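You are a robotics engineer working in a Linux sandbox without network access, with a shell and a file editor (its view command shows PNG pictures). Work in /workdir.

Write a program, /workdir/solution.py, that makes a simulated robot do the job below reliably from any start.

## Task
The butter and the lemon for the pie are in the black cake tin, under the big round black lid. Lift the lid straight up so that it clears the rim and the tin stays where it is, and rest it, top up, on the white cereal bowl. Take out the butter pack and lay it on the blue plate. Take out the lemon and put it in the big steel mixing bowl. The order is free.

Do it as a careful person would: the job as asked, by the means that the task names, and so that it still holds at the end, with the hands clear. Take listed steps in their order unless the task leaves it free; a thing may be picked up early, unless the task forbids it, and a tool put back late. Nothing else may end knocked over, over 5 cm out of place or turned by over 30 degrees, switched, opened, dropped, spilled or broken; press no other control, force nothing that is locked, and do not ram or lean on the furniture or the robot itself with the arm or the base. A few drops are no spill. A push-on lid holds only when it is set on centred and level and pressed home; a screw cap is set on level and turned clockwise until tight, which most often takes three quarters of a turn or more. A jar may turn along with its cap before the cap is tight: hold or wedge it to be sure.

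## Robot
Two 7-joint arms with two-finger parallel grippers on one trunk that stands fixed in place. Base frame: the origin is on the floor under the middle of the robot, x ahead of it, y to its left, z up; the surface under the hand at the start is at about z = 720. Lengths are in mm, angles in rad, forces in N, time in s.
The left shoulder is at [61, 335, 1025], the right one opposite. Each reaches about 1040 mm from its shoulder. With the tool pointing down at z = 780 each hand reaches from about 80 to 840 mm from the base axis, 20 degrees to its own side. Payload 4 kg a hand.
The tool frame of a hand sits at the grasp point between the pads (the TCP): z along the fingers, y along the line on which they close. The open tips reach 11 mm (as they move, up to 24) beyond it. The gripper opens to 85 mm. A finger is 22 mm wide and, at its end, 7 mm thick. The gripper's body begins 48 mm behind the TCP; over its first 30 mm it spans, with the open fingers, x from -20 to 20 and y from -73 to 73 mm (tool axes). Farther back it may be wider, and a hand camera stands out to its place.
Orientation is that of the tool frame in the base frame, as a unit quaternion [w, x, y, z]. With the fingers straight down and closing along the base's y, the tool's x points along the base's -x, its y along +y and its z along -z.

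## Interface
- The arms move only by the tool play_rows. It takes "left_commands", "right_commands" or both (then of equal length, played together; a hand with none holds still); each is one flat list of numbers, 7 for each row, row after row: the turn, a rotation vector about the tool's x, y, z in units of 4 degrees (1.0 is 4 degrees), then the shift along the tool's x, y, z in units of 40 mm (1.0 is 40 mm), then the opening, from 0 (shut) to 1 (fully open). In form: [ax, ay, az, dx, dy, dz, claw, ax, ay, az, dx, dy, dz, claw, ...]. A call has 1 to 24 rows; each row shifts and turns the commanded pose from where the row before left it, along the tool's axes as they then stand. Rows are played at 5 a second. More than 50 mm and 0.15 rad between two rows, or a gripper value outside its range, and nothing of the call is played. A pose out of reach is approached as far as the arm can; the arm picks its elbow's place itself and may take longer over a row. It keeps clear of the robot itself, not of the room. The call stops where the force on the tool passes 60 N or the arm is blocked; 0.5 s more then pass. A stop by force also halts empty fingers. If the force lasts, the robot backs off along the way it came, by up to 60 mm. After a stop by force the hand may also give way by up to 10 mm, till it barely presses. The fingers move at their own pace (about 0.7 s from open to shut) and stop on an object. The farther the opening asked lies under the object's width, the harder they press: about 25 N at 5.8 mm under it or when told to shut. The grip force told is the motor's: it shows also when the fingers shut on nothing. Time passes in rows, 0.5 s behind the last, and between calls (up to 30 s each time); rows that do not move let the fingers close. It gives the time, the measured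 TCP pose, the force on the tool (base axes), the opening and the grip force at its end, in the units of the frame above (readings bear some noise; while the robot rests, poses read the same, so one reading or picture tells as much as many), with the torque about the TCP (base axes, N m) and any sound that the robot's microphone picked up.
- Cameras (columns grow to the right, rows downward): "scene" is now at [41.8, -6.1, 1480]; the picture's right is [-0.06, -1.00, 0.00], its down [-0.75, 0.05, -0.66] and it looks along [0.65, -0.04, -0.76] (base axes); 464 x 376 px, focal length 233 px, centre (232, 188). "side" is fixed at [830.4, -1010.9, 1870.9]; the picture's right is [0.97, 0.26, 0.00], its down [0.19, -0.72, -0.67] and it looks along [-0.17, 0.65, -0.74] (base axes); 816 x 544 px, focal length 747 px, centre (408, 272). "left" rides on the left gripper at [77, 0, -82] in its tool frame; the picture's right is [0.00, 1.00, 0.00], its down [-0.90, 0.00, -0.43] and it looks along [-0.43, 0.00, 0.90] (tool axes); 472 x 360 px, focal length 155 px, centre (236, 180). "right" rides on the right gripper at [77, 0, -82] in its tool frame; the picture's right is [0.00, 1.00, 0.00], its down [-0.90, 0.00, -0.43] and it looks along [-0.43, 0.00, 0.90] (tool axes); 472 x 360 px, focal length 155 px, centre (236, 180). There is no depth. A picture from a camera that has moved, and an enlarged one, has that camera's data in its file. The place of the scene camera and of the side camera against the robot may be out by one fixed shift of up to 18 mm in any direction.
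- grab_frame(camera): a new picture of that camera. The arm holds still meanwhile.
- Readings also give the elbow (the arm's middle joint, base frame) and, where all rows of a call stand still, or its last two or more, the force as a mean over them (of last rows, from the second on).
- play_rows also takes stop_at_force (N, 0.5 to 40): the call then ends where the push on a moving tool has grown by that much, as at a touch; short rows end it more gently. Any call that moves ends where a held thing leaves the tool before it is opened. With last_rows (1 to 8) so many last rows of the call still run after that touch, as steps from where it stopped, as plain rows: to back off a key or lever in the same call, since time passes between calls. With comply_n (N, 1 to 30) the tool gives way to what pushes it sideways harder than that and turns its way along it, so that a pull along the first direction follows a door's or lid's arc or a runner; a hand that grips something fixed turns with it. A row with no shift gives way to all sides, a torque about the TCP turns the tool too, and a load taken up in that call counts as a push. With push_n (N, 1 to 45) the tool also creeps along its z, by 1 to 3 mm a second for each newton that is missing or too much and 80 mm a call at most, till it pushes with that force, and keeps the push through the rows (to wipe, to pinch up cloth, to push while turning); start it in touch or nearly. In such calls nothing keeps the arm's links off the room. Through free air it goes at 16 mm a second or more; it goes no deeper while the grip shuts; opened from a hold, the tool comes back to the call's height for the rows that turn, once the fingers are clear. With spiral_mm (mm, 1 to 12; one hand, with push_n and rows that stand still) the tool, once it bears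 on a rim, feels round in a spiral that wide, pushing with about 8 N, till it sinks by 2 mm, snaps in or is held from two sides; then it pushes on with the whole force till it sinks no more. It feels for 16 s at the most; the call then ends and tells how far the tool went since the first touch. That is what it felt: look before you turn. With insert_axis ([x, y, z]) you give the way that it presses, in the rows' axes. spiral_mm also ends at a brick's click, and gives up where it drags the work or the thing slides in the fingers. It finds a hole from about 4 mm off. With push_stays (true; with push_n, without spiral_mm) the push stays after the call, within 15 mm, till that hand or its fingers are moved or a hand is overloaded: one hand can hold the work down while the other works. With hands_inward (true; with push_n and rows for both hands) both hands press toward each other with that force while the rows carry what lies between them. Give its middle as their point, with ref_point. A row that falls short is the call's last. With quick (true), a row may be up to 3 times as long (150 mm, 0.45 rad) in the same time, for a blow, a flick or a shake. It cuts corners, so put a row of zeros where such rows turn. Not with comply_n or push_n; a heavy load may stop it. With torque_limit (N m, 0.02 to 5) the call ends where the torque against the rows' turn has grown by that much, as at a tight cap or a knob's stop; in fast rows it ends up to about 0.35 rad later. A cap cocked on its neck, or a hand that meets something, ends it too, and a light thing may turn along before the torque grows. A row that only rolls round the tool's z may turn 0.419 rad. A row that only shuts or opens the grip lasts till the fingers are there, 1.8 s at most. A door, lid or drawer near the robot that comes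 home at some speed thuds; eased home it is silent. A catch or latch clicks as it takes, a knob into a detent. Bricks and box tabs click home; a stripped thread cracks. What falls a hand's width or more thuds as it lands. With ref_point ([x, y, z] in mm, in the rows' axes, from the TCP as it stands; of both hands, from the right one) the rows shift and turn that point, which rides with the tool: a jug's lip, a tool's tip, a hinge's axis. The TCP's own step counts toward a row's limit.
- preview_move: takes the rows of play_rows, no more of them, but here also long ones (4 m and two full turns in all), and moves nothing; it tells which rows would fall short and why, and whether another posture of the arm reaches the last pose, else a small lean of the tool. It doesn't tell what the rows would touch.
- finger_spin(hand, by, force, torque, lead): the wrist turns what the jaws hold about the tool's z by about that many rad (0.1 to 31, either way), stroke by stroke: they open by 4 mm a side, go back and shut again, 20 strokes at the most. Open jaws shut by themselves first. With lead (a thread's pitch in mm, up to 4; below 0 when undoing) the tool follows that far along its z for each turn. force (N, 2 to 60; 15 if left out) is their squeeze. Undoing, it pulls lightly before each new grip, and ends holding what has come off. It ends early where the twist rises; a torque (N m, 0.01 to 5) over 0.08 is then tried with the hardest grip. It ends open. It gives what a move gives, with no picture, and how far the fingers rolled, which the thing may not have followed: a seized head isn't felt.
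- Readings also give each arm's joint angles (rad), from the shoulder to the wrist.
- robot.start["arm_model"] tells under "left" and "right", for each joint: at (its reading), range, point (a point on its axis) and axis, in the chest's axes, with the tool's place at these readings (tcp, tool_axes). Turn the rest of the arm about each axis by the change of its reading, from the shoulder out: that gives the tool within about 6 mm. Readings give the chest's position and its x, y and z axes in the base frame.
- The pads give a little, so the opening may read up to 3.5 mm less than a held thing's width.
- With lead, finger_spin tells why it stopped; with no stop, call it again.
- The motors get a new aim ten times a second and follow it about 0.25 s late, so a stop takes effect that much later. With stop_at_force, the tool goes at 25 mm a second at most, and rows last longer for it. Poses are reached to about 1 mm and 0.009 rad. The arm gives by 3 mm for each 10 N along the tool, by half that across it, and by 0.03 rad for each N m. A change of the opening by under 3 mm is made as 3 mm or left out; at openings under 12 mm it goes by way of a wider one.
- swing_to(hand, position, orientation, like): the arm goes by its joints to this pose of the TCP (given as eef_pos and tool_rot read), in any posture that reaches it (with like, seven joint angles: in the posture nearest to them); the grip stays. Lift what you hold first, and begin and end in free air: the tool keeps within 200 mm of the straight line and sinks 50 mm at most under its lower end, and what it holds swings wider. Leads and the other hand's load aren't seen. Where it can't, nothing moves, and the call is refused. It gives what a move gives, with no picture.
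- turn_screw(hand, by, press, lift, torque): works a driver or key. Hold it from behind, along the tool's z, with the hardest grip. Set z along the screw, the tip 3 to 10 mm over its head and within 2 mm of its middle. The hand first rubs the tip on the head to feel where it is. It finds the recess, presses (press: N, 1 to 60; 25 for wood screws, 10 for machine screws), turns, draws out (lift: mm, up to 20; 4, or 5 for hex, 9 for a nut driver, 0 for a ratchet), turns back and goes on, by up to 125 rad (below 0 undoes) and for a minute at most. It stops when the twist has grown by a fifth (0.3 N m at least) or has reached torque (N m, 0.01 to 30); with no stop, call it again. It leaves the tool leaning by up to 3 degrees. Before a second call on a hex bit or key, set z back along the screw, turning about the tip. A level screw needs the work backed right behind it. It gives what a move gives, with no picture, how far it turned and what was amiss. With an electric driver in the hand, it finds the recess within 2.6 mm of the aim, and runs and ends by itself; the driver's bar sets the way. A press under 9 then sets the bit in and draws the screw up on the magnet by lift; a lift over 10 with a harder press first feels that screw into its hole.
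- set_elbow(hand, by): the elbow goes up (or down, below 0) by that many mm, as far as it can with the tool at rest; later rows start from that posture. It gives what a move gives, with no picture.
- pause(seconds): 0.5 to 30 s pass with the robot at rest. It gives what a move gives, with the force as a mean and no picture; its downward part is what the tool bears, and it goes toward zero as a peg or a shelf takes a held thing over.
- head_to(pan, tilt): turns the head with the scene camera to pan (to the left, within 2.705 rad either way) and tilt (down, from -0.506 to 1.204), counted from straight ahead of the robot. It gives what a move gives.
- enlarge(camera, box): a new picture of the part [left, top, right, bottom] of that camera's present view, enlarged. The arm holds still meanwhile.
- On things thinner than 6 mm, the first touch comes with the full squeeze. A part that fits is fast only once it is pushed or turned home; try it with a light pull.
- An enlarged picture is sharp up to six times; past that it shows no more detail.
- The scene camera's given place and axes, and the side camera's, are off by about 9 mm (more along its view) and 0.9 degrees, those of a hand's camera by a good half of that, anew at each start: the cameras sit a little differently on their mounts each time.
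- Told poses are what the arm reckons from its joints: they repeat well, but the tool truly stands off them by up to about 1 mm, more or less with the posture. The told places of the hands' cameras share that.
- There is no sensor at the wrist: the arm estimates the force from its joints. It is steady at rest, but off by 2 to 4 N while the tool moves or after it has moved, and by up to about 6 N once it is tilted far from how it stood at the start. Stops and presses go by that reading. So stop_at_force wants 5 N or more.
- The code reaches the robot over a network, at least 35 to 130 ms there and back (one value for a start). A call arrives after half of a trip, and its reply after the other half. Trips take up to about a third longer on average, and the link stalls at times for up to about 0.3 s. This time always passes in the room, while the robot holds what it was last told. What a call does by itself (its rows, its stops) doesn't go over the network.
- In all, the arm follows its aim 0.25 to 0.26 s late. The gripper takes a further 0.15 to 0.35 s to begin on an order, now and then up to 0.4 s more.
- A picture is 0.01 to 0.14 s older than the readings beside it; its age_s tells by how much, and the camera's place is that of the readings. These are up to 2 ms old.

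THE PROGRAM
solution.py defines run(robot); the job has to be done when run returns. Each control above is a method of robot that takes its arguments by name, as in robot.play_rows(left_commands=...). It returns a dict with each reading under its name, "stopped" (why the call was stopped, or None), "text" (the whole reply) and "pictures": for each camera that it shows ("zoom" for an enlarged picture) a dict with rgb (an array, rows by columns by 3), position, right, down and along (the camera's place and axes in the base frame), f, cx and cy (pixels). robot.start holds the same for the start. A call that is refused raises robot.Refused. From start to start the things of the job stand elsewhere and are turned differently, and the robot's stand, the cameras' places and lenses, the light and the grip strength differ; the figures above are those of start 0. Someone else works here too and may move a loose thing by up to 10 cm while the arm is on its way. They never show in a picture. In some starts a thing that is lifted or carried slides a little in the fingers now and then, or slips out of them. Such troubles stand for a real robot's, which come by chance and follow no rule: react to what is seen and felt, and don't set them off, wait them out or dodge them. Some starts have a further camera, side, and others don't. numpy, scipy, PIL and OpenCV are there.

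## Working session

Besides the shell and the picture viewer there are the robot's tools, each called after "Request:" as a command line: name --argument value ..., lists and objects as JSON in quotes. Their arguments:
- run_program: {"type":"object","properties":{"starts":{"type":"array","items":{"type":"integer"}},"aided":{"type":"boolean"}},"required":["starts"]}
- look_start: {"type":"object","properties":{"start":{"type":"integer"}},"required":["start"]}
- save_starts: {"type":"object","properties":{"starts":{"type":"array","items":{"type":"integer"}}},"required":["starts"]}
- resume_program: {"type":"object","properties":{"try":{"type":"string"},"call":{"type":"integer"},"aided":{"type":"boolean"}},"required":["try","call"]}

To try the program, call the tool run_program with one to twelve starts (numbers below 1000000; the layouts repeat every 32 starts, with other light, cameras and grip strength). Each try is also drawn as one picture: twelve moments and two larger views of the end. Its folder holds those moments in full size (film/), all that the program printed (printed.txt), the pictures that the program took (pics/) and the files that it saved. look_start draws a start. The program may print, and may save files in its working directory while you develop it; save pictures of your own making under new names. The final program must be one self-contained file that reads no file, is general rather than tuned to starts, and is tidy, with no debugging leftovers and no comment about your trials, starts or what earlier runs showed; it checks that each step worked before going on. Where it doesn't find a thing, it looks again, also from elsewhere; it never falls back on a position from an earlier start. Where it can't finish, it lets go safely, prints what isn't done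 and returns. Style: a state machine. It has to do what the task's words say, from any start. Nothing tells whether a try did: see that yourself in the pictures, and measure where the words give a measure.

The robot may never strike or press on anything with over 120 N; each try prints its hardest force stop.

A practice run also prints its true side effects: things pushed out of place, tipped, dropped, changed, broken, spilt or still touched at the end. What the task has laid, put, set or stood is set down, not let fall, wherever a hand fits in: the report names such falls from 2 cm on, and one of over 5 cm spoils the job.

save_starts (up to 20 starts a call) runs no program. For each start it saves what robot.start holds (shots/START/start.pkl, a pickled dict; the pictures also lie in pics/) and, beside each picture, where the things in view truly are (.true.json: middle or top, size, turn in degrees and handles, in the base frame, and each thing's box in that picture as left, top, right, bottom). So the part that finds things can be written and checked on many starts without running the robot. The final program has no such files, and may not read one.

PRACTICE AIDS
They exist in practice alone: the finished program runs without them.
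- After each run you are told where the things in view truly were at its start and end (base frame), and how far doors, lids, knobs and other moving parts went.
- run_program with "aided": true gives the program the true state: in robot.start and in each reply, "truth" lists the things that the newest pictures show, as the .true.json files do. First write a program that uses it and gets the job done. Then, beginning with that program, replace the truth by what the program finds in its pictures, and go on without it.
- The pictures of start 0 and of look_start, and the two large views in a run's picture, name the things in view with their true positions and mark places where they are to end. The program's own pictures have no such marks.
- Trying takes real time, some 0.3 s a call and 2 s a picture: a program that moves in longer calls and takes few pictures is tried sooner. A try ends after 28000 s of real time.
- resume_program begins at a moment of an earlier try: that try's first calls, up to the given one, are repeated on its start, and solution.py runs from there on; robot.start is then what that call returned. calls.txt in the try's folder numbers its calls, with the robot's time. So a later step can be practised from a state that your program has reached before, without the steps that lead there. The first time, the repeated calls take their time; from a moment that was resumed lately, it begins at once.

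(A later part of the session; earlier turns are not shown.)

```bash
cd /workdir && ls runs | tail -15 && ls runs/032_start43 && cat runs/032_start43/printed.txt && cat runs/032_start43/dev.txt | cut -c1-260 | head -150
```

```text
023_start6
023_start7
023_start8
024_start0
025_start12
026_start1
027_start13
028_start13
029_start1
030_start11
031_start48
032_start35
032_start43
032_start52
032_start56
calls.txt
dev.txt
film
film.png
mounts.pkl
pics
printed.txt
solution.py
take_lid: a hand met something on its way: stopped in row 6 (left hand): the force on the tool changed by as much as was asked; the commanded pose now lies on the row's line, as far along as the tool got
take_lid: a hand met something on its way: stopped in row 6 (left hand): the force on the tool changed by as much as was asked; the commanded pose now lies on the row's line, as far along as the tool got
Done.
survey t=0
   find scene lid ([437.4, 82.5, 795.0], -9.0, 0.83)
   find scene plate ([692.8, 128.5, 720.0], -12.4, 0.7)
   find scene steel bowl ([787.9, -159.2, 720.0], -9.8, 0.77)
   find scene cereal bowl ([416.8, -144.4, 720.0], -34.3, 0.78)
   find scene cake tin None
calibrate t=5
   find left lid ([443.7, 90.9, 795.0], -2.6, 0.9)
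   find left lid ([438.0, 100.1, 795.0], -0.5, 0.94)
   find left lid ([444.1, 109.8, 795.0], 2.3, 0.9)
   find left lid ([443.9, 112.1, 795.0], -7.5, 0.92)
   find right lid ([449.0, 106.6, 795.0], -10.2, 0.88)
   find right lid ([449.0, 99.7, 795.0], -9.7, 0.94)
   find right lid ([454.2, 102.5, 795.0], -10.9, 0.82)
   find right lid ([451.7, 98.3, 795.0], -9.8, 0.88)
   find right cereal bowl ([429.8, -133.5, 720.0], -14.7, 0.79)
   find scene lid ([437.6, 82.6, 795.0], -9.5, 0.89)
   find scene cereal bowl ([415.7, -144.0, 720.0], -11.4, 0.92)
   misfit 1.04 {'lid': [451.3, 101.2, 795.0], 'cereal bowl': [429.8, -129.0, 720.0]}
   find scene plate ([710.9, 149.9, 720.0], 0.0, 0.76)
   find scene steel bowl ([809.3, -142.5, 720.0], 1.5, 0.83)
take_lid t=60
see_lid t=65
   find left lid ([451.9, 101.4, 795.0], -0.5, 0.92)
   find right lid ([452.0, 101.2, 795.0], 0.4, 0.89)
   -> see_lid [[451.9, 101.2, 794.5], [452.0, 101.0, 795.4]]
   follow True {'stop_at_force': 12} [('left', [452.4, 244.7, 823.5], [0.5, -0.4, -1.0], [-0.1, 1.0, 1.5], 85.2, 0.1), ('right', [451.1, -42.6, 824.2], [-0.8, 0.3, -0.3], [-2.2, -2.3, 0.0], 85.2, 0.0)] None
see_lid t=73
   find left lid ([451.8, 101.3, 795.0], -0.4, 0.89)
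   find right lid ([451.7, 99.9, 795.0], -0.2, 0.87)
   -> see_lid [[451.8, 100.8, 794.5], [451.7, 100.1, 794.7]]
   follow True {'stop_at_force': 12} [('left', [451.9, 213.9, 787.0], [0.2, 0.5, -0.1], [-1.0, 1.0, 0.6], 85.2, 0.1), ('right', [451.8, -12.7, 786.9], [0.1, -0.1, -0.2], [-0.2, -1.7, 0.8], 85.2, 0.0)] None
see_lid t=84
   find left lid ([453.4, 100.8, 889.2], 0.7, 0.74)
   find right lid ([452.7, 102.0, 889.2], 0.6, 0.81)
   -> see_lid [[453.4, 101.7, 889.9], [452.7, 101.3, 889.8]]
lay_lid t=85
   find scene cereal bowl ([430.9, -128.1, 720.0], -13.0, 0.83)
carry_over t=85
feasible t=85
   -> feasible False
feasible t=85
   -> feasible True
   -> carry_over (array([ 429.76535293, -128.97937284,  788.        ]), np.float64(1.0995574287564276))
   find scene cereal bowl None
   follow True {'stop_at_force': 15} [('left', [340.2, -83.8, 783.9], [-3.1, 1.1, -0.6], [-6.3, 4.7, 2.0], 85.2, 0.0), ('right', [520.2, -175.1, 785.3], [4.0, -2.1, 0.8], [6.0, -6.1, -0.1], 85.6, 0.6)] None
   follow True {'stop_at_force': 12} [('left', [340.1, -84.3, 771.9], [-3.2, 0.6, 1.4], [-8.4, 6.1, 6.6], 85.6, 0.6), ('right', [520.3, -175.1, 772.1], [4.1, -2.1, 1.6], [4.2, -5.8, 1.3], 85.6, 0.4)] None
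see_lid t=101
   find left lid ([430.5, -127.9, 788.0], 0.2, 0.9)
   find right lid ([432.9, -128.9, 788.0], -0.8, 0.77)
   -> see_lid [[430.3, -127.8, 788.2], [431.9, -128.5, 787.2]]
leave_lid t=106
see_lid t=106
   find left lid ([430.3, -128.1, 788.0], 0.2, 0.91)
   find right lid ([432.1, -128.5, 788.0], -0.6, 0.84)
   -> see_lid [[430.1, -128.0, 788.2], [431.4, -128.2, 787.4]]
   follow False {} [('left', [337.6, 269.8, 1021.1], [-12.4, -130.2, -38.9], [-0.5, 0.3, 1.3], 85.2, 0.1), ('right', [404.8, -362.3, 1023.1], [54.8, 57.7, -36.9], [1.3, -2.2, 0.5], 85.2, 0.1)] None
   follow False {} [('left', [336.6, 270.7, 1021.3], [-13.4, -129.3, -38.7], [0.3, 0.8, 0.9], 85.2, 0.2)] None
swing t=115
seek_item t=127
   find right cake tin ([451.5, 101.8, 720.0], -0.7, 0.91)
   item right lemon ([447.0, 48.2, 752.5], 88, (86.0, 58.0, 57.0))
   item right butter ([451.5, 142.1, 744.0], 0, (100.0, 62.0, 40.0))
take_item t=132
   find right cake tin ([451.4, 101.7, 720.0], 0.2, 0.74)
   item right lemon ([446.7, 47.3, 752.5], 88, (86.0, 58.0, 57.0))
   follow True {} [('right', [447.6, 49.7, 858.4], [0.8, 0.4, 0.2], [1.2, -2.3, 2.2], 80.4, 0.1)] None
   follow True {'stop_at_force': 12} [('right', [446.0, 48.0, 757.4], [-0.8, -1.3, -0.5], [-0.7, -3.5, 0.6], 80.0, 0.0)] None
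   follow True {} [('right', [446.2, 48.6, 758.3], [0.2, 0.6, 0.9], [-0.6, -3.9, 3.1], 52.0, 26.0)] None
put_item t=146
   find right steel bowl ([808.4, -140.5, 720.0], 0.2, 0.5)
   find right steel bowl ([806.9, -141.0, 720.0], -0.7, 0.72)
   follow True {'stop_at_force': 8} [('right', [807.2, -140.4, 813.2], [-0.2, 0.3, 0.5], [0.1, -1.0, 0.3], 51.6, 25.2)] None
   find right steel bowl ([805.7, -141.2, 720.0], 0.0, 0.47)
   follow True {'stop_at_force': 8} [('right', [807.4, -140.2, 781.9], [-0.0, 0.5, -0.8], [-0.5, -2.1, -0.2], 51.6, 25.3)] None
   follow True {'stop_at_force': 6} [('right', [807.5, -140.7, 762.4], [0.1, -0.0, 2.7], [-1.9, -0.8, 2.8], 52.0, 25.8)] None
   follow True {} [('right', [807.4, -140.9, 760.5], [-0.1, -0.2, -1.9], [-0.3, -1.3, -0.2], 64.0, 0.0)] None
leave_item t=169
   shows right lemon True
seek_item t=178
   find left cake tin ([450.3, 100.6, 720.0], -0.4, 0.9)
   item left lemon None
   item left butter ([449.8, 141.8, 744.0], 0, (100.0, 62.0, 40.0))
take_item t=185
   find left cake tin ([450.0, 101.5, 720.0], 0.1, 0.74)
   item left butter ([448.9, 142.1, 744.0], 0, (100.0, 62.0, 40.0))
   follow True {} [('left', [448.5, 142.3, 873.3], [-0.4, 0.2, -0.1], [1.3, 0.4, 0.3], 76.5, 0.0)] None
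   follow True {'stop_at_force': 12} [('left', [448.8, 142.4, 772.3], [-0.1, 0.3, -0.4], [0.0, 0.2, 1.6], 76.5, 0.1)] None
   follow True {} [('left', [448.7, 141.7, 773.6], [-0.1, -0.7, 1.3], [-0.2, -0.8, 1.9], 61.2, 5.3)] None
shift_item t=197
   follow True {} [('left', [448.8, 142.7, 776.8], [-0.1, 0.6, -1.9], [0.6, 0.7, -2.3], 61.2, 4.9)] None
   follow True {'stop_at_force': 12} [('left', [449.9, 100.3, 780.3], [-0.1, -1.2, 1.6], [1.8, 1.8, -2.3], 61.2, 5.0)] None
   follow False {'stop_at_force': 6} [('left', [450.0, 101.5, 773.4], [0.0, -0.0, 3.7], [1.2, 0.0, -1.7], 61.2, 4.9)] stopped in row 6 (left hand): the force on the tool changed by as much as was asked; the commanded pose now lies on the row's line, as far alo
   follow True {} [('left', [450.2, 101.4, 773.5], [0.2, -0.1, 0.1], [1.3, 0.0, 0.9], 83.2, 0.0)] None
   find left cake tin ([450.5, 101.6, 720.0], -0.3, 0.73)
   item left butter ([450.2, 103.4, 744.0], 0, (100.0, 62.0, 40.0))
take_item t=206
   find left cake tin ([449.6, 101.5, 720.0], -0.0, 0.71)
   item left butter ([449.4, 103.9, 744.0], 0, (100.0, 62.0, 40.0))
   follow True {} [('left', [447.4, 103.8, 851.4], [0.6, -0.1, 0.1], [0.3, 1.9, 1.2], 83.2, 0.1)] None
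   follow True {'stop_at_force': 12} [('left', [446.3, 104.4, 750.7], [-0.5, 0.5, -0.6], [-0.5, 1.4, 1.9], 83.2, 0.1)] None
   follow True {} [('left', [446.4, 104.0, 751.3], [0.1, -0.4, 0.6], [-0.3, 0.6, 2.3], 61.2, 5.3)] None
put_item t=218
   find left plate ([709.8, 148.4, 720.0], -0.9, 0.92)
   find left plate ([710.0, 151.4, 720.0], 1.8, 0.49)
   follow True {'stop_at_force': 8} [('left', [707.0, 149.4, 802.4], [-0.3, 0.1, -0.9], [1.1, 0.9, -1.1], 61.2, 5.2)] None
   find left plate ([710.7, 151.5, 720.0], 0.1, 0.56)
   follow True {'stop_at_force': 8} [('left', [706.7, 149.8, 773.4], [-0.6, 0.5, 0.1], [-0.1, 1.6, -1.1], 61.2, 4.9)] None
   follow True {'stop_at_force': 6} [('left', [708.1, 149.1, 753.0], [0.8, -0.2, 2.7], [-0.4, 2.2, 3.4], 61.2, 5.0)] None
   follow True {} [('left', [707.8, 149.1, 753.2], [-0.3, 0.0, 0.2], [-0.1, 1.8, 1.8], 83.2, 0.0)] None
leave_item t=239
   shows left butter True
survey t=249
   find scene lid ([427.9, -127.8, 795.0], -3.8, 0.85)
   find scene plate ([710.2, 150.0, 720.0], -2.2, 0.82)
   find scene steel bowl ([809.1, -142.2, 720.0], 2.1, 0.82)
   find scene cereal bowl ([406.2, 85.8, 720.0], 46.5, 0.58)
   find scene cake tin None
   shows scene lemon True
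   shows scene butter True
take_lid t=249
see_lid t=256
   find left lid ([431.4, -123.9, 795.0], -7.9, 0.92)
   find right lid ([432.0, -133.4, 795.0], -7.3, 0.9)
   -> see_lid [[431.6, -128.2, 787.1], [431.9, -129.3, 787.7]]
   follow True {'stop_at_force': 12} [('left', [423.4, 15.2, 816.5], [-0.8, 0.2, -0.4], [0.7, 0.4, 1.3], 83.2, 0.0), ('right', [438.0, -273.5, 817.0], [-1.3, -0.9, 0.1], [-1.0, -1.3, -0.4], 84.8, 0.1)] None
see_lid t=264
   find left lid ([431.4, -128.9, 787.4], 0.2, 0.91)
   find right lid ([431.5, -130.3, 787.4], -0.0, 0.82)
   -> see_lid [[431.4, -128.7, 787.6], [431.5, -130.3, 787.4]]
   follow False {'stop_at_force': 12} [('left', [428.2, -2.0, 801.4], [2.7, 14.6, 21.4], [-1.4, 1.6, 2.7], 84.0, 0.4), ('right', [437.3, -254.9, 796.0], [-0.1, -12.6, 16.0], [-0.4, -2.3, -1.3], 84.8, 0.2)] stopped in row 6 (left hand): the force on the tool ch
let_go t=268
survey t=269
   find scene lid ([428.2, -130.2, 795.0], -3.7, 0.83)
   find scene plate ([710.2, 150.0, 720.0], -2.8, 0.83)
   find scene steel bowl ([808.9, -142.2, 720.0], 2.0, 0.82)
   find scene cereal bowl ([408.3, 80.9, 720.0], 46.2, 0.56)
   find scene cake tin None
   shows scene lemon True
   shows scene butter True
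take_lid t=275
see_lid t=281
   find left lid ([431.7, -126.8, 795.0], -7.5, 0.93)
   find right lid ([432.4, -135.8, 795.0], -6.9, 0.91)
   -> see_lid [[432.0, -130.9, 787.5], [432.3, -132.0, 788.1]]
   follow True {'stop_at_force': 12} [('left', [424.3, 11.5, 816.8], [-0.3, -0.9, -0.5], [-0.1, 1.4, 2.4], 83.2, 0.1), ('right', [439.1, -275.1, 817.4], [-0.6, 0.2, 0.1], [0.3, -3.4, 0.8], 84.8, 0.1)] None
see_lid t=289
   find left lid ([431.9, -130.9, 787.8], -0.2, 0.91)
   find right lid ([432.2, -132.7, 787.8], -0.1, 0.82)
   -> see_lid [[431.9, -131.2, 787.6], [432.2, -132.6, 787.7]]
```

```bash
cd /workdir && cat runs/032_start56/printed.txt && cat runs/032_start56/dev.txt | cut -c1-260 | head -150
```

```text
lay_lid: the lid does not come to rest on the cereal bowl
lay_lid: the lid does not come to rest on the cereal bowl
take_lid: a hand met something on its way: stopped in row 7 (right hand): the force on the tool changed by as much as was asked; the commanded pose now lies on the row's line, as far along as the tool got
lay_lid: the lid does not come to rest on the cereal bowl
lay_lid: the lid does not come to rest on the cereal bowl
Not done: the lid is not on the cereal bowl; the lemon is not in the steel bowl; the butter is not on the plate.
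survey t=0
   find scene lid ([457.4, 48.2, 795.0], 2.1, 0.8)
   find scene plate ([701.7, 202.1, 720.0], -1.0, 0.81)
   find scene steel bowl ([777.4, -236.3, 720.0], 5.6, 0.73)
   find scene cereal bowl ([415.9, -179.3, 720.0], -10.3, 0.92)
   find scene cake tin None
calibrate t=5
   find left lid ([449.7, 47.0, 795.0], -3.5, 0.86)
   find left lid ([448.1, 49.2, 795.0], -3.1, 0.94)
   find left lid ([450.3, 49.6, 795.0], -2.9, 0.85)
   find left lid ([448.9, 50.5, 795.0], -3.5, 0.88)
   find right lid ([457.2, 44.1, 795.0], 10.7, 0.83)
   find right lid ([458.5, 55.6, 795.0], 10.3, 0.94)
   find right lid ([446.8, 56.3, 795.0], 10.0, 0.78)
   find right lid ([451.2, 60.2, 795.0], 14.8, 0.91)
   find right cereal bowl ([409.5, -165.7, 720.0], 5.0, 0.95)
   find scene lid ([457.5, 48.1, 795.0], 1.9, 0.85)
   find scene cereal bowl ([415.7, -179.1, 720.0], -8.4, 0.95)
   misfit 0.47 {'lid': [450.4, 49.3, 795.0], 'cereal bowl': [409.3, -176.5, 720.0]}
   find scene plate ([693.5, 204.1, 720.0], -2.4, 0.89)
   find scene steel bowl ([768.7, -233.5, 720.0], 3.0, 0.73)
take_lid t=58
see_lid t=63
   find left lid ([450.1, 49.2, 795.0], -0.1, 0.89)
   find right lid ([450.5, 49.4, 795.0], 0.1, 0.9)
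   -> see_lid [[450.2, 49.1, 794.9], [450.5, 49.3, 795.1]]
   follow True {'stop_at_force': 12} [('left', [450.0, 193.0, 824.1], [-0.3, -0.2, -0.4], [2.3, -1.2, 2.6], 85.2, 0.1), ('right', [450.3, -94.5, 824.5], [-0.0, 0.3, 0.0], [2.4, -2.0, 0.7], 85.2, 0.1)] None
see_lid t=70
   find left lid ([450.0, 49.4, 795.0], -0.2, 0.88)
   find right lid ([450.5, 50.9, 795.0], 0.5, 0.88)
   -> see_lid [[450.0, 49.2, 794.8], [450.5, 50.1, 795.5]]
   follow True {'stop_at_force': 12} [('left', [450.2, 163.4, 788.3], [-0.1, 0.8, 0.6], [1.9, 0.8, 1.1], 85.2, 0.0), ('right', [450.5, -63.7, 787.3], [0.2, -0.3, -0.4], [2.1, -2.5, -0.1], 85.2, 0.1)] None
see_lid t=80
   find left lid ([452.1, 49.6, 890.0], -0.4, 0.82)
   find right lid ([452.1, 50.7, 890.0], 0.3, 0.51)
   -> see_lid [[452.1, 49.0, 889.6], [452.1, 50.1, 890.3]]
lay_lid t=82
   find scene cereal bowl ([409.2, -176.8, 720.0], -12.2, 0.94)
carry_over t=82
feasible t=82
   -> feasible False
feasible t=82
   -> feasible True
   -> carry_over (array([ 409.30042827, -176.47543669,  788.        ]), np.float64(0.9424777960769379))
   find scene cereal bowl None
   follow True {'stop_at_force': 15} [('left', [328.0, -117.5, 783.9], [-2.8, 2.0, -0.6], [-4.1, 3.9, 1.1], 85.6, 0.4), ('right', [491.1, -235.0, 784.1], [3.3, -1.5, -0.4], [5.9, -7.0, -0.4], 85.2, 0.3)] None
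   follow True {'stop_at_force': 12} [('left', [328.3, -117.9, 772.5], [-2.5, 1.6, 2.0], [-4.4, 4.5, 6.1], 85.6, 0.3), ('right', [491.3, -235.3, 772.5], [3.5, -1.8, 2.0], [5.3, -6.9, 4.1], 85.6, 0.1)] None
see_lid t=96
   find left lid ([409.2, -176.7, 788.0], -0.3, 0.81)
   find right lid None
carry_over t=101
feasible t=101
   -> feasible False
feasible t=101
   -> feasible True
   -> carry_over (array([450.28152477,  49.64805785, 795.16219231]), np.float64(0.0))
   find scene cereal bowl ([409.1, -176.7, 720.0], -11.9, 0.92)
let_go t=107
see_lid t=108
   find left lid ([452.1, 49.7, 889.4], -0.6, 0.76)
   find right lid ([452.2, 50.2, 889.4], 0.2, 0.5)
   -> see_lid [[452.1, 48.8, 888.8], [452.2, 49.8, 889.7]]
return_lid t=109
carry_over t=109
feasible t=109
   -> feasible True
   follow True {} [('left', [450.8, 150.1, 874.3], [0.5, 3.5, -0.2], [1.3, 5.5, 0.8], 85.2, 0.1), ('right', [452.1, -50.7, 873.6], [1.8, -3.3, -0.9], [4.4, -8.6, -1.4], 85.2, 0.0)] None
   -> carry_over (array([450.28152477,  49.64805785, 795.16219231]), np.float64(0.0))
   follow True {'stop_at_force': 20} [('left', [450.9, 149.9, 835.8], [0.6, 3.3, 0.6], [0.5, 3.4, 3.1], 85.2, 0.0), ('right', [451.8, -50.9, 834.3], [1.5, -3.5, -0.9], [3.7, -7.3, -0.5], 85.2, 0.3)] None
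   follow True {'stop_at_force': 20} [('left', [450.0, 163.4, 813.6], [-0.3, 0.8, 0.4], [1.9, -1.5, 0.9], 85.2, 0.1), ('right', [450.4, -63.7, 812.1], [0.1, -0.3, -1.1], [2.7, -2.2, -0.4], 85.2, 0.0)] None
   follow True {'stop_at_force': 20} [('left', [449.6, 163.2, 788.6], [-0.7, 0.6, 0.9], [0.7, 1.1, 0.9], 85.2, 0.1), ('right', [450.3, -63.6, 787.3], [0.0, -0.2, -0.4], [2.4, -1.3, 0.9], 85.2, 0.1)] None
   follow True {'stop_at_force': 20} [('left', [450.2, 193.9, 825.9], [-0.1, 0.3, 1.2], [1.6, 0.2, 1.2], 85.2, 0.1), ('right', [450.4, -94.9, 823.7], [0.1, -0.5, -1.0], [4.6, -1.3, -0.1], 85.2, 0.0)] None
survey t=120
   find scene lid ([451.0, 59.2, 795.0], -0.8, 0.81)
   find scene plate ([693.4, 203.8, 720.0], -3.8, 0.81)
   find scene steel bowl ([769.3, -233.4, 720.0], 2.0, 0.76)
   find scene cereal bowl ([409.4, -176.8, 720.0], -12.9, 0.89)
   find scene cake tin None
take_lid t=126
see_lid t=132
   find left lid ([451.0, 58.8, 795.0], -0.2, 0.89)
   find right lid ([451.2, 58.9, 795.0], 0.0, 0.88)
   -> see_lid [[451.0, 58.7, 794.8], [451.2, 58.9, 795.0]]
   follow True {'stop_at_force': 12} [('left', [450.9, 203.3, 824.6], [-0.2, 0.5, 0.2], [2.2, -1.2, 0.6], 85.2, 0.1), ('right', [450.7, -85.2, 823.6], [-0.4, 0.0, -0.8], [1.7, -2.2, 0.3], 85.2, 0.0)] None
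see_lid t=139
   find left lid ([451.0, 58.8, 794.9], 0.1, 0.88)
   find right lid ([451.2, 60.3, 794.9], 0.4, 0.85)
   -> see_lid [[451.0, 58.9, 795.0], [451.3, 59.7, 795.3]]
   follow True {'stop_at_force': 12} [('left', [451.0, 171.8, 787.7], [-0.1, -0.5, 0.0], [1.4, -0.3, 2.4], 85.2, 0.0), ('right', [451.3, -53.0, 787.8], [0.2, 0.7, 0.1], [1.8, -2.8, 0.8], 85.2, 0.1)] None
see_lid t=150
   find left lid ([451.8, 59.3, 890.4], -0.4, 0.77)
   find right lid ([452.0, 60.9, 890.4], 0.6, 0.47)
   -> see_lid [[451.8, 58.7, 890.0], [452.0, 59.7, 891.0]]
lay_lid t=151
   find scene cereal bowl ([409.2, -176.8, 720.0], -12.6, 0.93)
carry_over t=151
feasible t=151
   -> feasible False
feasible t=151
   -> feasible True
   -> carry_over (array([ 409.44845696, -176.81598192,  788.        ]), np.float64(0.9424777960769379))
   find scene cereal bowl None
   follow True {'stop_at_force': 15} [('left', [326.7, -117.1, 783.3], [-4.3, 2.7, -1.2], [-1.4, 3.5, 1.6], 85.2, 0.0), ('right', [489.6, -235.6, 786.4], [1.7, -1.8, 1.9], [3.7, -5.8, -0.2], 85.2, 0.2)] None
   follow True {'stop_at_force': 12} [('left', [326.7, -117.1, 770.9], [-4.3, 2.7, 0.4], [-1.6, 5.0, 4.0], 86.0, 0.8), ('right', [489.7, -235.2, 772.8], [1.8, -1.4, 2.3], [3.7, -6.2, 0.0], 85.2, 0.4)] None
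see_lid t=165
   find left lid ([407.9, -176.2, 788.0], -0.4, 0.81)
   find right lid None
carry_over t=171
feasible t=171
   -> feasible False
feasible t=171
   -> feasible True
   -> carry_over (array([451.14014586,  59.29781737, 795.1650524 ]), np.float64(0.0))
   find scene cereal bowl ([409.2, -176.8, 720.0], -12.4, 0.92)
let_go t=176
see_lid t=178
   find left lid ([453.2, 60.1, 889.4], -0.8, 0.73)
   find right lid ([453.3, 61.8, 889.4], 0.9, 0.49)
   -> see_lid [[453.2, 58.9, 888.6], [453.3, 60.1, 890.3]]
return_lid t=179
carry_over t=179
feasible t=179
   -> feasible True
   follow True {} [('left', [452.9, 160.2, 873.6], [1.8, 3.9, -0.9], [1.7, 5.9, 0.9], 85.2, 0.6), ('right', [452.3, -40.9, 874.2], [1.2, -3.2, -0.3], [2.7, -7.3, -0.6], 85.2, 0.0)] None
   -> carry_over (array([451.14014586,  59.29781737, 795.1650524 ]), np.float64(0.0))
   follow True {'stop_at_force': 20} [('left', [452.4, 159.9, 834.8], [1.3, 3.6, -0.4], [0.9, 3.6, 1.3], 85.6, 0.6), ('right', [451.7, -40.7, 835.1], [0.6, -3.0, -0.1], [3.3, -7.3, 0.6], 85.6, 0.4)] None
   follow True {'stop_at_force': 20} [('left', [451.2, 173.1, 812.8], [0.1, 0.8, -0.4], [1.4, -2.0, 2.9], 85.2, 0.1), ('right', [451.0, -53.6, 813.7], [-0.1, 0.1, 0.5], [3.2, -1.4, -0.7], 85.2, 0.1)] None
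   follow True {'stop_at_force': 20} [('left', [450.9, 172.5, 787.7], [-0.2, 0.2, 0.0], [0.7, 0.8, 0.3], 85.2, 0.0), ('right', [451.5, -52.9, 788.5], [0.4, 0.8, 0.8], [3.6, -0.6, 0.8], 85.2, 0.0)] None
   follow True {'stop_at_force': 20} [('left', [451.0, 203.9, 824.7], [-0.1, 0.6, 0.0], [2.4, -0.7, 0.8], 85.2, 0.0), ('right', [451.3, -84.0, 825.4], [0.2, 0.7, 0.7], [3.9, -1.6, -0.3], 85.2, 0.0)] None
survey t=190
   find scene lid ([450.8, 69.9, 795.0], -0.8, 0.83)
   find scene plate ([693.3, 203.7, 720.0], -3.8, 0.8)
   find scene steel bowl ([769.1, -233.3, 720.0], 1.5, 0.75)
   find scene cereal bowl ([409.3, -177.0, 720.0], -12.6, 0.88)
   find scene cake tin None
take_lid t=195
see_lid t=201
   find left lid ([451.1, 69.5, 795.0], 0.0, 0.89)
   find right lid ([451.1, 70.2, 795.0], -0.0, 0.9)
   -> see_lid [[451.1, 69.5, 795.0], [451.1, 70.2, 795.0]]
   follow True {'stop_at_force': 12} [('left', [451.0, 213.4, 824.2], [-0.1, -0.5, -0.3], [1.4, -1.8, 2.0], 85.2, 0.1), ('right', [450.7, -73.7, 824.2], [-0.4, 0.4, -0.3], [3.2, -1.3, 0.1], 85.2, 0.1)] None
see_lid t=208
   find left lid ([451.0, 70.1, 795.0], -0.2, 0.89)
   find right lid ([451.5, 71.1, 795.0], 0.2, 0.85)
   -> see_lid [[451.0, 69.9, 794.8], [451.5, 70.7, 795.2]]
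   follow False {'stop_at_force': 12} [('left', [451.2, 188.8, 794.0], [-0.1, 5.5, 6.5], [1.0, -1.3, 0.2], 85.2, 0.0), ('right', [451.2, -50.5, 797.6], [-0.1, -7.8, 10.1], [2.4, -1.3, -1.1], 85.2, 0.0)] stopped in row 7 (right hand): the force on the tool chan
let_go t=212
survey t=213
   find scene lid ([444.5, 119.2, 795.0], -1.7, 0.79)
   find scene plate ([692.7, 203.4, 720.0], -0.3, 0.65)
```

```bash
cd /workdir && cat runs/032_start43/dev.txt | cut -c1-260 | sed -n 150,260p; echo ------; cat runs/032_start56/dev.txt | cut -c1-260 | sed -n 150,300p
```

```text
   -> see_lid [[431.9, -131.2, 787.6], [432.2, -132.6, 787.7]]
   follow False {'stop_at_force': 12} [('left', [428.6, -7.2, 799.2], [2.5, 11.8, 19.1], [-2.4, 1.8, 2.4], 84.0, 0.2), ('right', [438.1, -254.6, 793.3], [0.2, -9.9, 13.2], [-0.7, -2.8, -1.5], 84.8, 0.0)] stopped in row 6 (left hand): the force on the tool chan
let_go t=294
survey t=295
   find scene lid ([404.9, -127.8, 795.0], -4.0, 0.81)
   find scene plate ([710.4, 150.0, 720.0], -2.8, 0.83)
   find scene steel bowl ([809.0, -142.2, 720.0], 2.4, 0.83)
   find scene cereal bowl None
   find scene cake tin ([457.3, 88.8, 720.0], -3.7, 0.83)
   shows scene lemon True
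   shows scene butter True
take_lid t=300
see_lid t=311
   find left lid ([403.9, -127.3, 795.0], -5.6, 0.93)
   find right lid ([411.9, -129.8, 795.0], -7.4, 0.95)
   -> see_lid [[406.7, -128.8, 789.4], [408.2, -127.9, 787.6]]
   follow True {'stop_at_force': 12} [('left', [278.9, -62.7, 817.7], [-0.3, 0.3, -0.3], [-0.3, 2.9, 1.2], 83.2, 0.1), ('right', [535.3, -194.2, 818.2], [-0.5, -0.5, 0.2], [-2.2, -2.7, -0.3], 84.8, 0.1)] None
see_lid t=319
   find left lid ([408.5, -129.9, 788.5], 1.5, 0.91)
   find right lid ([409.6, -129.0, 788.5], -1.1, 0.86)
   -> see_lid [[407.0, -129.1, 790.0], [408.5, -128.5, 787.4]]
   follow True {'stop_at_force': 12} [('left', [307.9, -77.8, 780.9], [0.9, -0.3, -0.3], [-1.8, 3.1, 1.4], 83.2, 0.0), ('right', [507.9, -180.0, 781.0], [-0.5, 0.1, -0.2], [-1.7, -2.7, 3.0], 84.8, 0.1)] None
see_lid t=330
   find left lid ([407.5, -134.0, 889.4], 0.5, 0.66)
   find right lid ([409.5, -134.3, 889.4], -1.3, 0.57)
   -> see_lid [[406.9, -133.6, 889.9], [408.0, -133.6, 888.1]]
lay_lid t=331
   find scene cereal bowl None
carry_over t=331
feasible t=331
   -> feasible True
   follow True {} [('left', [316.5, -83.2, 873.1], [-4.8, 1.5, -1.4], [-10.3, 6.7, -0.3], 84.0, 1.9), ('right', [498.1, -176.2, 875.4], [4.0, -3.4, 0.9], [7.6, -6.8, -0.6], 85.6, 1.2)] None
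   -> carry_over (array([ 407.71260812, -128.76031197,  788.        ]), np.float64(1.0995574287564276))
   find scene cereal bowl None
   follow True {'stop_at_force': 15} [('left', [316.2, -83.8, 783.5], [-5.1, 0.9, -1.0], [-8.7, 7.0, 1.2], 84.0, 2.4), ('right', [498.4, -176.0, 785.4], [4.3, -3.2, 0.9], [5.8, -6.3, 0.7], 85.6, 1.2)] None
   follow True {'stop_at_force': 12} [('left', [315.7, -84.5, 771.7], [-5.6, 0.2, 1.2], [-9.5, 6.4, 5.2], 84.8, 2.7), ('right', [498.1, -175.3, 772.4], [4.0, -2.5, 1.9], [3.6, -6.6, 2.2], 85.6, 1.4)] None
see_lid t=341
   find left lid ([410.3, -132.8, 788.0], 2.1, 0.82)
   find right lid ([409.8, -131.2, 788.0], -0.9, 0.83)
   -> see_lid [[407.7, -131.2, 790.1], [408.7, -130.6, 787.1]]
leave_lid t=346
see_lid t=346
   find left lid ([409.3, -132.3, 788.0], 1.9, 0.9)
   find right lid ([409.5, -130.9, 788.0], -0.7, 0.85)
   -> see_lid [[407.3, -131.2, 789.9], [408.8, -130.6, 787.3]]
------
   find scene plate ([692.7, 203.4, 720.0], -0.3, 0.65)
   find scene steel bowl ([769.4, -233.5, 720.0], 2.0, 0.74)
   find scene cereal bowl ([409.5, -176.9, 720.0], -12.8, 0.89)
   find scene cake tin None
take_lid t=219
see_lid t=225
   find left lid ([444.7, 119.4, 795.0], -0.1, 0.87)
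   find right lid ([445.0, 119.7, 795.0], 0.1, 0.89)
   -> see_lid [[444.7, 119.3, 794.9], [445.0, 119.6, 795.1]]
   follow True {'stop_at_force': 12} [('left', [444.7, 263.7, 824.1], [-0.1, 0.2, -0.4], [1.2, -1.7, 1.3], 85.2, 0.1), ('right', [445.0, -24.2, 824.3], [0.2, 0.3, -0.2], [2.1, -1.7, 1.5], 85.2, 0.0)] None
see_lid t=232
   find left lid ([444.7, 119.4, 795.0], -0.0, 0.89)
   find right lid ([445.0, 120.8, 795.0], 0.4, 0.84)
   -> see_lid [[444.7, 119.4, 795.0], [445.0, 120.2, 795.4]]
   follow True {'stop_at_force': 12} [('left', [444.9, 232.7, 787.2], [0.1, -0.1, -0.5], [2.3, 0.4, 0.8], 85.2, 0.0), ('right', [445.1, 6.6, 787.8], [0.3, -0.2, 0.1], [3.0, -2.1, 1.2], 85.2, 0.1)] None
see_lid t=243
   find left lid ([446.5, 120.0, 889.4], -0.8, 0.78)
   find right lid ([446.6, 120.1, 889.4], 0.2, 0.5)
   -> see_lid [[446.5, 118.9, 888.6], [446.6, 119.7, 889.6]]
lay_lid t=244
   find scene cereal bowl ([409.2, -176.7, 720.0], -11.5, 0.92)
carry_over t=244
feasible t=244
   -> feasible True
   -> carry_over (array([ 409.51760126, -176.87222297,  788.        ]), np.float64(0.2617993877991494))
   find scene cereal bowl None
   follow True {'stop_at_force': 15} [('left', [384.1, -79.6, 783.5], [-0.3, 3.6, -1.0], [1.6, 5.6, 2.0], 85.6, 0.4), ('right', [435.8, -274.6, 784.5], [1.2, -4.0, 0.0], [4.6, -9.2, 0.4], 85.2, 0.4)] None
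   follow False {'stop_at_force': 12} [('left', [384.1, -80.4, 780.9], [-0.3, 2.8, 10.4], [0.6, 2.7, 3.8], 85.2, 0.7), ('right', [436.5, -275.3, 778.2], [1.9, -4.7, 7.7], [3.6, -4.7, -0.4], 85.2, 0.7)] stopped in row 5 (left hand): the force on the tool change
carry_over t=257
feasible t=257
   -> feasible True
   -> carry_over (array([444.8372079 , 119.79972614, 795.21628336]), np.float64(0.0))
   find scene cereal bowl ([409.2, -176.7, 720.0], -11.6, 0.92)
let_go t=262
see_lid t=263
   find left lid ([448.5, 118.2, 889.3], -0.3, 0.73)
   find right lid ([448.7, 120.2, 889.3], 0.8, 0.47)
   -> see_lid [[448.5, 117.7, 889.0], [448.7, 118.6, 890.1]]
return_lid t=264
carry_over t=264
feasible t=264
   -> feasible True
   follow True {} [('left', [448.5, 219.0, 874.5], [3.7, 2.2, 0.0], [1.0, 9.1, 1.4], 85.6, 0.4), ('right', [447.1, 17.8, 873.1], [2.3, -5.0, -1.4], [3.0, -12.0, -1.8], 85.6, 1.3)] None
   -> carry_over (array([444.8372079 , 119.79972614, 795.21628336]), np.float64(0.0))
   follow True {'stop_at_force': 20} [('left', [448.5, 219.1, 835.5], [3.7, 2.3, 0.3], [1.2, 9.2, 1.5], 85.6, 0.2), ('right', [447.1, 18.0, 834.3], [2.3, -4.8, -0.9], [2.6, -11.8, -0.2], 85.6, 0.9)] None
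   follow True {'stop_at_force': 20} [('left', [446.6, 230.3, 813.3], [1.8, -2.5, 0.1], [1.5, 0.4, 1.5], 85.2, 0.0), ('right', [445.7, 7.0, 812.7], [0.9, 0.2, -0.5], [3.7, -1.8, -0.2], 85.2, 0.0)] None
   follow True {'stop_at_force': 20} [('left', [446.2, 230.2, 787.8], [1.4, -2.6, 0.1], [0.9, -0.4, 1.2], 85.2, 0.1), ('right', [445.9, 6.5, 787.4], [1.1, -0.3, -0.3], [2.8, -2.1, 0.3], 85.2, 0.0)] None
   follow True {'stop_at_force': 20} [('left', [446.7, 261.4, 824.7], [1.9, -2.4, -0.0], [1.7, -1.3, 0.7], 85.2, 0.1), ('right', [445.6, -23.5, 824.8], [0.8, 0.7, 0.1], [1.7, -2.7, 0.0], 85.2, 0.0)] None
survey t=275
   find scene lid ([445.8, 127.5, 795.0], -1.4, 0.81)
   find scene plate ([693.0, 203.5, 720.0], -2.2, 0.67)
   find scene steel bowl ([769.2, -233.5, 720.0], 1.8, 0.75)
   find scene cereal bowl ([409.3, -176.9, 720.0], -12.7, 0.89)
   find scene cake tin None
take_lid t=280
see_lid t=286
   find left lid ([446.2, 127.4, 795.0], 0.1, 0.86)
   find right lid ([446.5, 128.4, 795.0], 0.2, 0.89)
   -> see_lid [[446.2, 127.4, 795.1], [446.5, 128.2, 795.2]]
   follow True {'stop_at_force': 12} [('left', [446.5, 271.9, 824.7], [0.1, 0.1, 0.0], [1.9, 0.3, 1.2], 85.2, 0.0), ('right', [446.8, -15.0, 824.8], [0.4, 1.2, 0.1], [2.6, -1.0, 1.9], 85.2, 0.0)] None
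see_lid t=293
   find left lid ([446.1, 128.3, 795.2], -0.4, 0.89)
   find right lid ([446.3, 129.3, 795.2], 0.4, 0.83)
   -> see_lid [[446.1, 127.8, 794.8], [446.3, 128.8, 795.5]]
   follow True {'stop_at_force': 12} [('left', [445.9, 241.0, 788.1], [-0.3, -0.3, 0.5], [2.1, -1.5, 2.9], 85.2, 0.0), ('right', [446.2, 15.2, 787.6], [-0.0, -0.1, -0.0], [4.2, -1.9, 1.2], 85.2, 0.1)] None
see_lid t=304
   find left lid ([447.6, 128.2, 890.0], -0.4, 0.79)
   find right lid ([447.8, 129.8, 890.0], 0.6, 0.5)
   -> see_lid [[447.6, 127.7, 889.6], [447.8, 128.7, 890.6]]
lay_lid t=305
   find scene cereal bowl ([409.2, -176.7, 720.0], -11.5, 0.92)
carry_over t=305
feasible t=305
   -> feasible True
   -> carry_over (array([ 409.29546005, -176.93173359,  788.        ]), np.float64(0.15707963267948966))
   find scene cereal bowl None
   follow True {'stop_at_force': 15} [('left', [393.6, -77.8, 786.4], [-0.5, 3.3, 1.9], [2.0, 5.5, 1.6], 85.2, 0.3), ('right', [426.3, -276.4, 784.7], [1.8, -3.7, 0.2], [2.7, -7.6, 0.9], 85.2, 0.6)] None
   follow False {'stop_at_force': 12} [('left', [393.2, -78.1, 781.1], [-0.9, 3.0, 10.6], [1.5, -0.7, 2.3], 85.2, 0.0), ('right', [426.6, -276.5, 773.9], [2.1, -3.8, 3.4], [3.3, -3.1, -0.7], 85.2, 0.1)] stopped in row 6 (left hand): the force on the tool chang
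carry_over t=319
feasible t=319
   -> feasible True
   -> carry_over (array([446.21761664, 128.28614338, 795.14875953]), np.float64(0.0))
   find scene cereal bowl ([409.1, -176.8, 720.0], -11.2, 0.91)
let_go t=323
see_lid t=324
   find left lid ([449.4, 127.6, 889.6], -0.2, 0.8)
   find right lid ([449.3, 129.4, 889.6], 0.6, 0.49)
   -> see_lid [[449.4, 127.4, 889.4], [449.3, 128.2, 890.2]]
return_lid t=325
carry_over t=325
feasible t=325
   -> feasible True
   follow True {} [('left', [448.3, 228.6, 874.3], [2.1, 3.3, -0.2], [1.9, 7.1, 1.6], 85.6, 0.4), ('right', [448.4, 27.4, 873.8], [2.2, -3.9, -0.7], [3.9, -10.1, -0.2], 85.6, 0.7)] None
   -> carry_over (array([446.21761664, 128.28614338, 795.14875953]), np.float64(0.0))
   follow True {'stop_at_force': 20} [('left', [448.2, 228.9, 835.1], [2.0, 3.6, -0.0], [0.6, 4.2, 0.5], 85.6, 0.3), ('right', [448.0, 27.4, 834.3], [1.8, -3.9, -0.8], [3.8, -9.2, 0.8], 85.6, 0.1)] None
   follow True {'stop_at_force': 20} [('left', [447.1, 240.7, 812.6], [0.9, -0.6, -0.5], [2.0, -1.9, 1.4], 85.2, 0.1), ('right', [447.4, 15.0, 812.3], [1.2, -0.3, -0.8], [3.6, -2.5, 1.1], 85.2, 0.0)] None
   follow True {'stop_at_force': 20} [('left', [446.7, 241.4, 787.4], [0.5, 0.1, -0.2], [0.9, -1.4, 0.6], 85.2, 0.0), ('right', [446.7, 14.6, 787.2], [0.5, -0.7, -0.4], [2.2, -1.4, 0.1], 85.2, 0.0)] None
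   follow True {'stop_at_force': 20} [('left', [447.5, 272.0, 824.4], [1.3, -0.3, -0.2], [2.1, -0.4, 0.0], 85.2, 0.1), ('right', [446.4, -16.1, 824.8], [0.2, -0.4, 0.2], [2.6, -1.3, -0.9], 85.2, 0.1)] None
survey t=336
   find scene lid ([448.9, 115.2, 795.0], -1.5, 0.8)
   find scene plate ([692.9, 203.6, 720.0], -1.7, 0.68)
   find scene steel bowl ([769.2, -233.3, 720.0], 1.7, 0.76)
   find scene cereal bowl ([409.5, -176.8, 720.0], -12.5, 0.88)
   find scene cake tin None
```

```bash
cd /workdir && cat runs/032_start35/printed.txt; cat runs/032_start35/dev.txt | cut -c1-220 | sed -n 1,120p; sed -n 50,95p runs/032_start35/calls.txt | cut -c1-200
```

```text
lay_lid: the hands find no way to carry the lid
lay_lid: the hands find no way to carry the lid
lay_lid: the lid does not come to rest on the cereal bowl
lay_lid: the lid does not come to rest on the cereal bowl
Not done: the lid is not on the cereal bowl.
survey t=0
   find scene lid ([357.7, 169.8, 795.0], 18.7, 0.87)
   find scene plate ([611.8, 318.0, 720.0], 19.5, 0.87)
   find scene steel bowl ([885.5, -104.1, 720.0], 24.9, 0.77)
   find scene cereal bowl ([289.7, -190.3, 720.0], 4.8, 0.87)
   find scene cake tin None
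calibrate t=5
   find left lid ([356.9, 145.2, 795.0], -8.6, 0.81)
   find left lid ([351.8, 145.1, 795.0], -8.1, 0.94)
   find left lid ([351.3, 143.0, 795.0], -8.2, 0.82)
   find left lid ([347.9, 145.2, 795.0], -4.4, 0.92)
   find right lid ([356.9, 140.7, 795.0], 1.8, 0.87)
   find right lid ([360.5, 148.2, 795.0], -0.3, 0.93)
   find right lid ([357.3, 154.5, 795.0], -0.3, 0.78)
   find right lid ([356.6, 156.3, 795.0], 4.8, 0.9)
   find right cereal bowl ([291.2, -198.2, 720.0], -5.5, 0.84)
   find scene lid ([358.0, 169.9, 795.0], 18.6, 0.93)
   find scene cereal bowl ([289.5, -190.9, 720.0], 1.9, 0.96)
   misfit 0.57 {'lid': [350.9, 148.3, 795.0], 'cereal bowl': [285.5, -204.8, 720.0]}
   find scene plate ([598.1, 291.4, 720.0], -0.6, 0.91)
   find scene steel bowl ([864.8, -120.3, 720.0], 4.3, 0.83)
take_lid t=59
see_lid t=64
   find left lid ([350.2, 148.4, 795.0], 0.1, 0.92)
   find right lid ([350.9, 148.6, 795.0], -0.4, 0.91)
   -> see_lid [[350.2, 148.5, 795.1], [350.9, 148.9, 794.6]]
   follow True {'stop_at_force': 12} [('left', [350.4, 292.4, 824.0], [-0.1, -0.3, -0.4], [1.2, 0.0, 0.2], 85.2, 0.1), ('right', [350.8, 4.6, 824.0], [0.3, -0.1, -0.4], [-0.4, -1.1, 2.5], 85.2, 0.0)] None
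see_lid t=72
   find left lid ([350.6, 148.5, 794.9], 0.2, 0.8)
   find right lid ([350.4, 149.2, 794.9], 0.1, 0.8)
   -> see_lid [[350.6, 148.7, 795.0], [350.4, 148.9, 795.0]]
   follow True {'stop_at_force': 12} [('left', [350.8, 262.4, 787.3], [0.3, 0.6, -0.2], [2.3, 0.5, 1.6], 85.2, 0.2), ('right', [350.7, 35.6, 787.4], [0.2, -0.2, -0.1], [0.6, -1.7, 2.0], 85.2, 0.0)] None
see_lid t=83
   find left lid ([351.4, 146.5, 889.6], 0.3, 0.78)
   find right lid ([351.4, 148.2, 889.6], 0.4, 0.7)
   -> see_lid [[351.4, 146.9, 889.8], [351.4, 147.5, 890.0]]
lay_lid t=84
   find scene cereal bowl ([284.6, -203.8, 720.0], 0.1, 0.83)
carry_over t=84
feasible t=84
   -> feasible False
feasible t=84
   -> feasible False
feasible t=84
   -> feasible False
feasible t=84
   -> feasible False
feasible t=84
   -> feasible False
feasible t=84
   -> feasible False
feasible t=84
   -> feasible False
feasible t=84
   -> feasible False
feasible t=84
   -> feasible False
feasible t=84
   -> feasible False
feasible t=84
   -> feasible False
feasible t=84
   -> feasible False
feasible t=84
   -> feasible False
feasible t=84
   -> feasible False
feasible t=84
   -> feasible False
feasible t=84
   -> feasible False
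feasible t=84
   -> feasible False
feasible t=84
   -> feasible False
feasible t=84
   -> feasible False
feasible t=84
   -> feasible False
feasible t=84
   -> feasible False
feasible t=84
   -> feasible False
feasible t=84
   -> feasible False
feasible t=84
   -> feasible False
let_go t=84
see_lid t=88
   find left lid ([351.4, 146.5, 889.7], 0.2, 0.8)
   find right lid ([351.4, 147.8, 889.7], 0.2, 0.69)
   -> see_lid [[351.4, 146.8, 889.9], [351.4, 147.5, 889.9]]
return_lid t=89
carry_over t=89
feasible t=89
   -> feasible True
   follow True {} [('left', [351.0, 248.7, 874.7], [0.5, 2.9, 0.2], [1.8, 8.1, 0.5], 85.5, 0.1), ('right', [350.3, 48.0, 873.7], [-0.2, -3.8, -0.8], [0.7, -11.4, 1.1], 85.5, 0.4)] None
   -> carry_over (array([350.51063768, 148.81889848, 795.01044247]), np.float64(0.0))
   follow True {'stop_at_force': 20} [('left', [351.9, 249.3, 834.6], [1.4, 3.5, -0.4], [1.2, 7.8, 0.9], 85.5, 0.8), ('right', [351.1, 48.1, 834.8], [0.6, -3.7, -0.2], [-1.0, -8.7, 0.0], 85.5, 0.2)] None
   follow True {'stop_at_force': 20} [('left', [351.1, 262.1, 812.1], [0.6, 0.3, -0.9], [1.7, 0.5, 0.4], 85.2, 0.1), ('right', [350.5, 35.1, 813.0], [-0.0, -0.7, -0.0], [-1.2, -1.0, 0.5], 85.2, 0.2)] None
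   follow True {'stop_at_force': 20} [('left', [350.5, 262.0, 786.9], [-0.0, 0.2, -0.6], [1.2, -0.5, 0.8], 85.2, 0.0), ('right', [350.7, 35.5, 787.7], [0.2, -0.3, 0.2], [0.5, -0.7, 1.5], 85.2, 0.1)] None
   follow True {'stop_at_force': 20} [('left', [350.6, 292.8, 824.4], [0.1, -0.0, -0.1], [1.4, -0.6, 0.4], 85.2, 0.0), ('right', [350.9, 4.4, 824.4], [0.4, -0.4, -0.1], [-0.3, -1.2, 1.0], 85.2, 0.1)] None
survey t=100
   find scene lid ([352.7, 149.3, 795.0], 1.4, 0.88)
   find scene plate ([598.4, 291.4, 720.0], -1.9, 0.88)
   find scene steel bowl ([864.8, -120.0, 720.0], 4.9, 0.8)
   find scene cereal bowl ([285.7, -203.7, 720.0], -7.3, 0.93)
   find scene cake tin None
take_lid t=106
see_lid t=112
   find left lid ([352.3, 149.5, 795.0], 0.2, 0.92)
   find right lid ([352.8, 149.4, 795.0], -0.4, 0.91)
   -> see_lid [[352.3, 149.6, 795.2], [352.8, 149.6, 794.6]]
   follow True {'stop_at_force': 12} [('left', [351.6, 293.3, 824.1], [-1.0, -0.3, -0.3], [1.6, -0.5, 1.0], 85.2, 0.0), ('right', [352.6, 5.9, 824.3], [0.0, 0.3, -0.1], [1.3, -1.6, 2.2], 85.2, 0.1)] None
see_lid t=120
   find left lid ([352.4, 149.6, 794.9], 0.2, 0.83)
   find right lid ([352.0, 150.0, 794.9], -0.0, 0.8)
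   -> see_lid [[352.4, 149.8, 795.1], [352.0, 150.1, 794.9]]
   follow True {'stop_at_force': 12} [('left', [352.2, 262.4, 787.4], [0.0, -0.5, -0.1], [1.5, 0.1, 0.9], 85.2, 0.0), ('right', [352.3, 37.6, 787.0], [0.1, 0.7, -0.5], [-0.8, -1.5, 2.7], 85.2, 0.0)] None
see_lid t=130
50 78.7 s play_rows
51 81.3 s play_rows
52 82.8 s play_rows
53 83.9 s pause
54 84.0 s grab_frame
55 84.2 s grab_frame
56 84.8 s enlarge
57 85.4 s preview_move
58 85.5 s preview_move
59 85.7 s preview_move
60 85.8 s preview_move
61 85.9 s preview_move
62 86.0 s preview_move
63 86.2 s preview_move
64 86.3 s preview_move
65 86.4 s preview_move
66 86.5 s preview_move
67 87.7 s pause
68 88.8 s pause
69 88.9 s grab_frame
70 89.0 s grab_frame
71 89.6 s preview_move
72 90.5 s play_rows
73 93.0 s play_rows
74 95.2 s play_rows
75 97.0 s play_rows
76 100.3 s play_rows
77 102.0 s play_rows
78 105.8 s play_rows
79 106.0 s enlarge
80 112.0 s play_rows
81 113.1 s pause
82 113.2 s grab_frame
83 113.3 s grab_frame
84 119.6 s play_rows
85 120.7 s pause
86 120.8 s grab_frame
87 120.9 s grab_frame
88 124.3 s play_rows
89 126.3 s play_rows
90 128.9 s play_rows
91 130.4 s play_rows
92 131.5 s pause
93 131.6 s grab_frame
94 131.7 s grab_frame
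95 132.4 s enlarge
```

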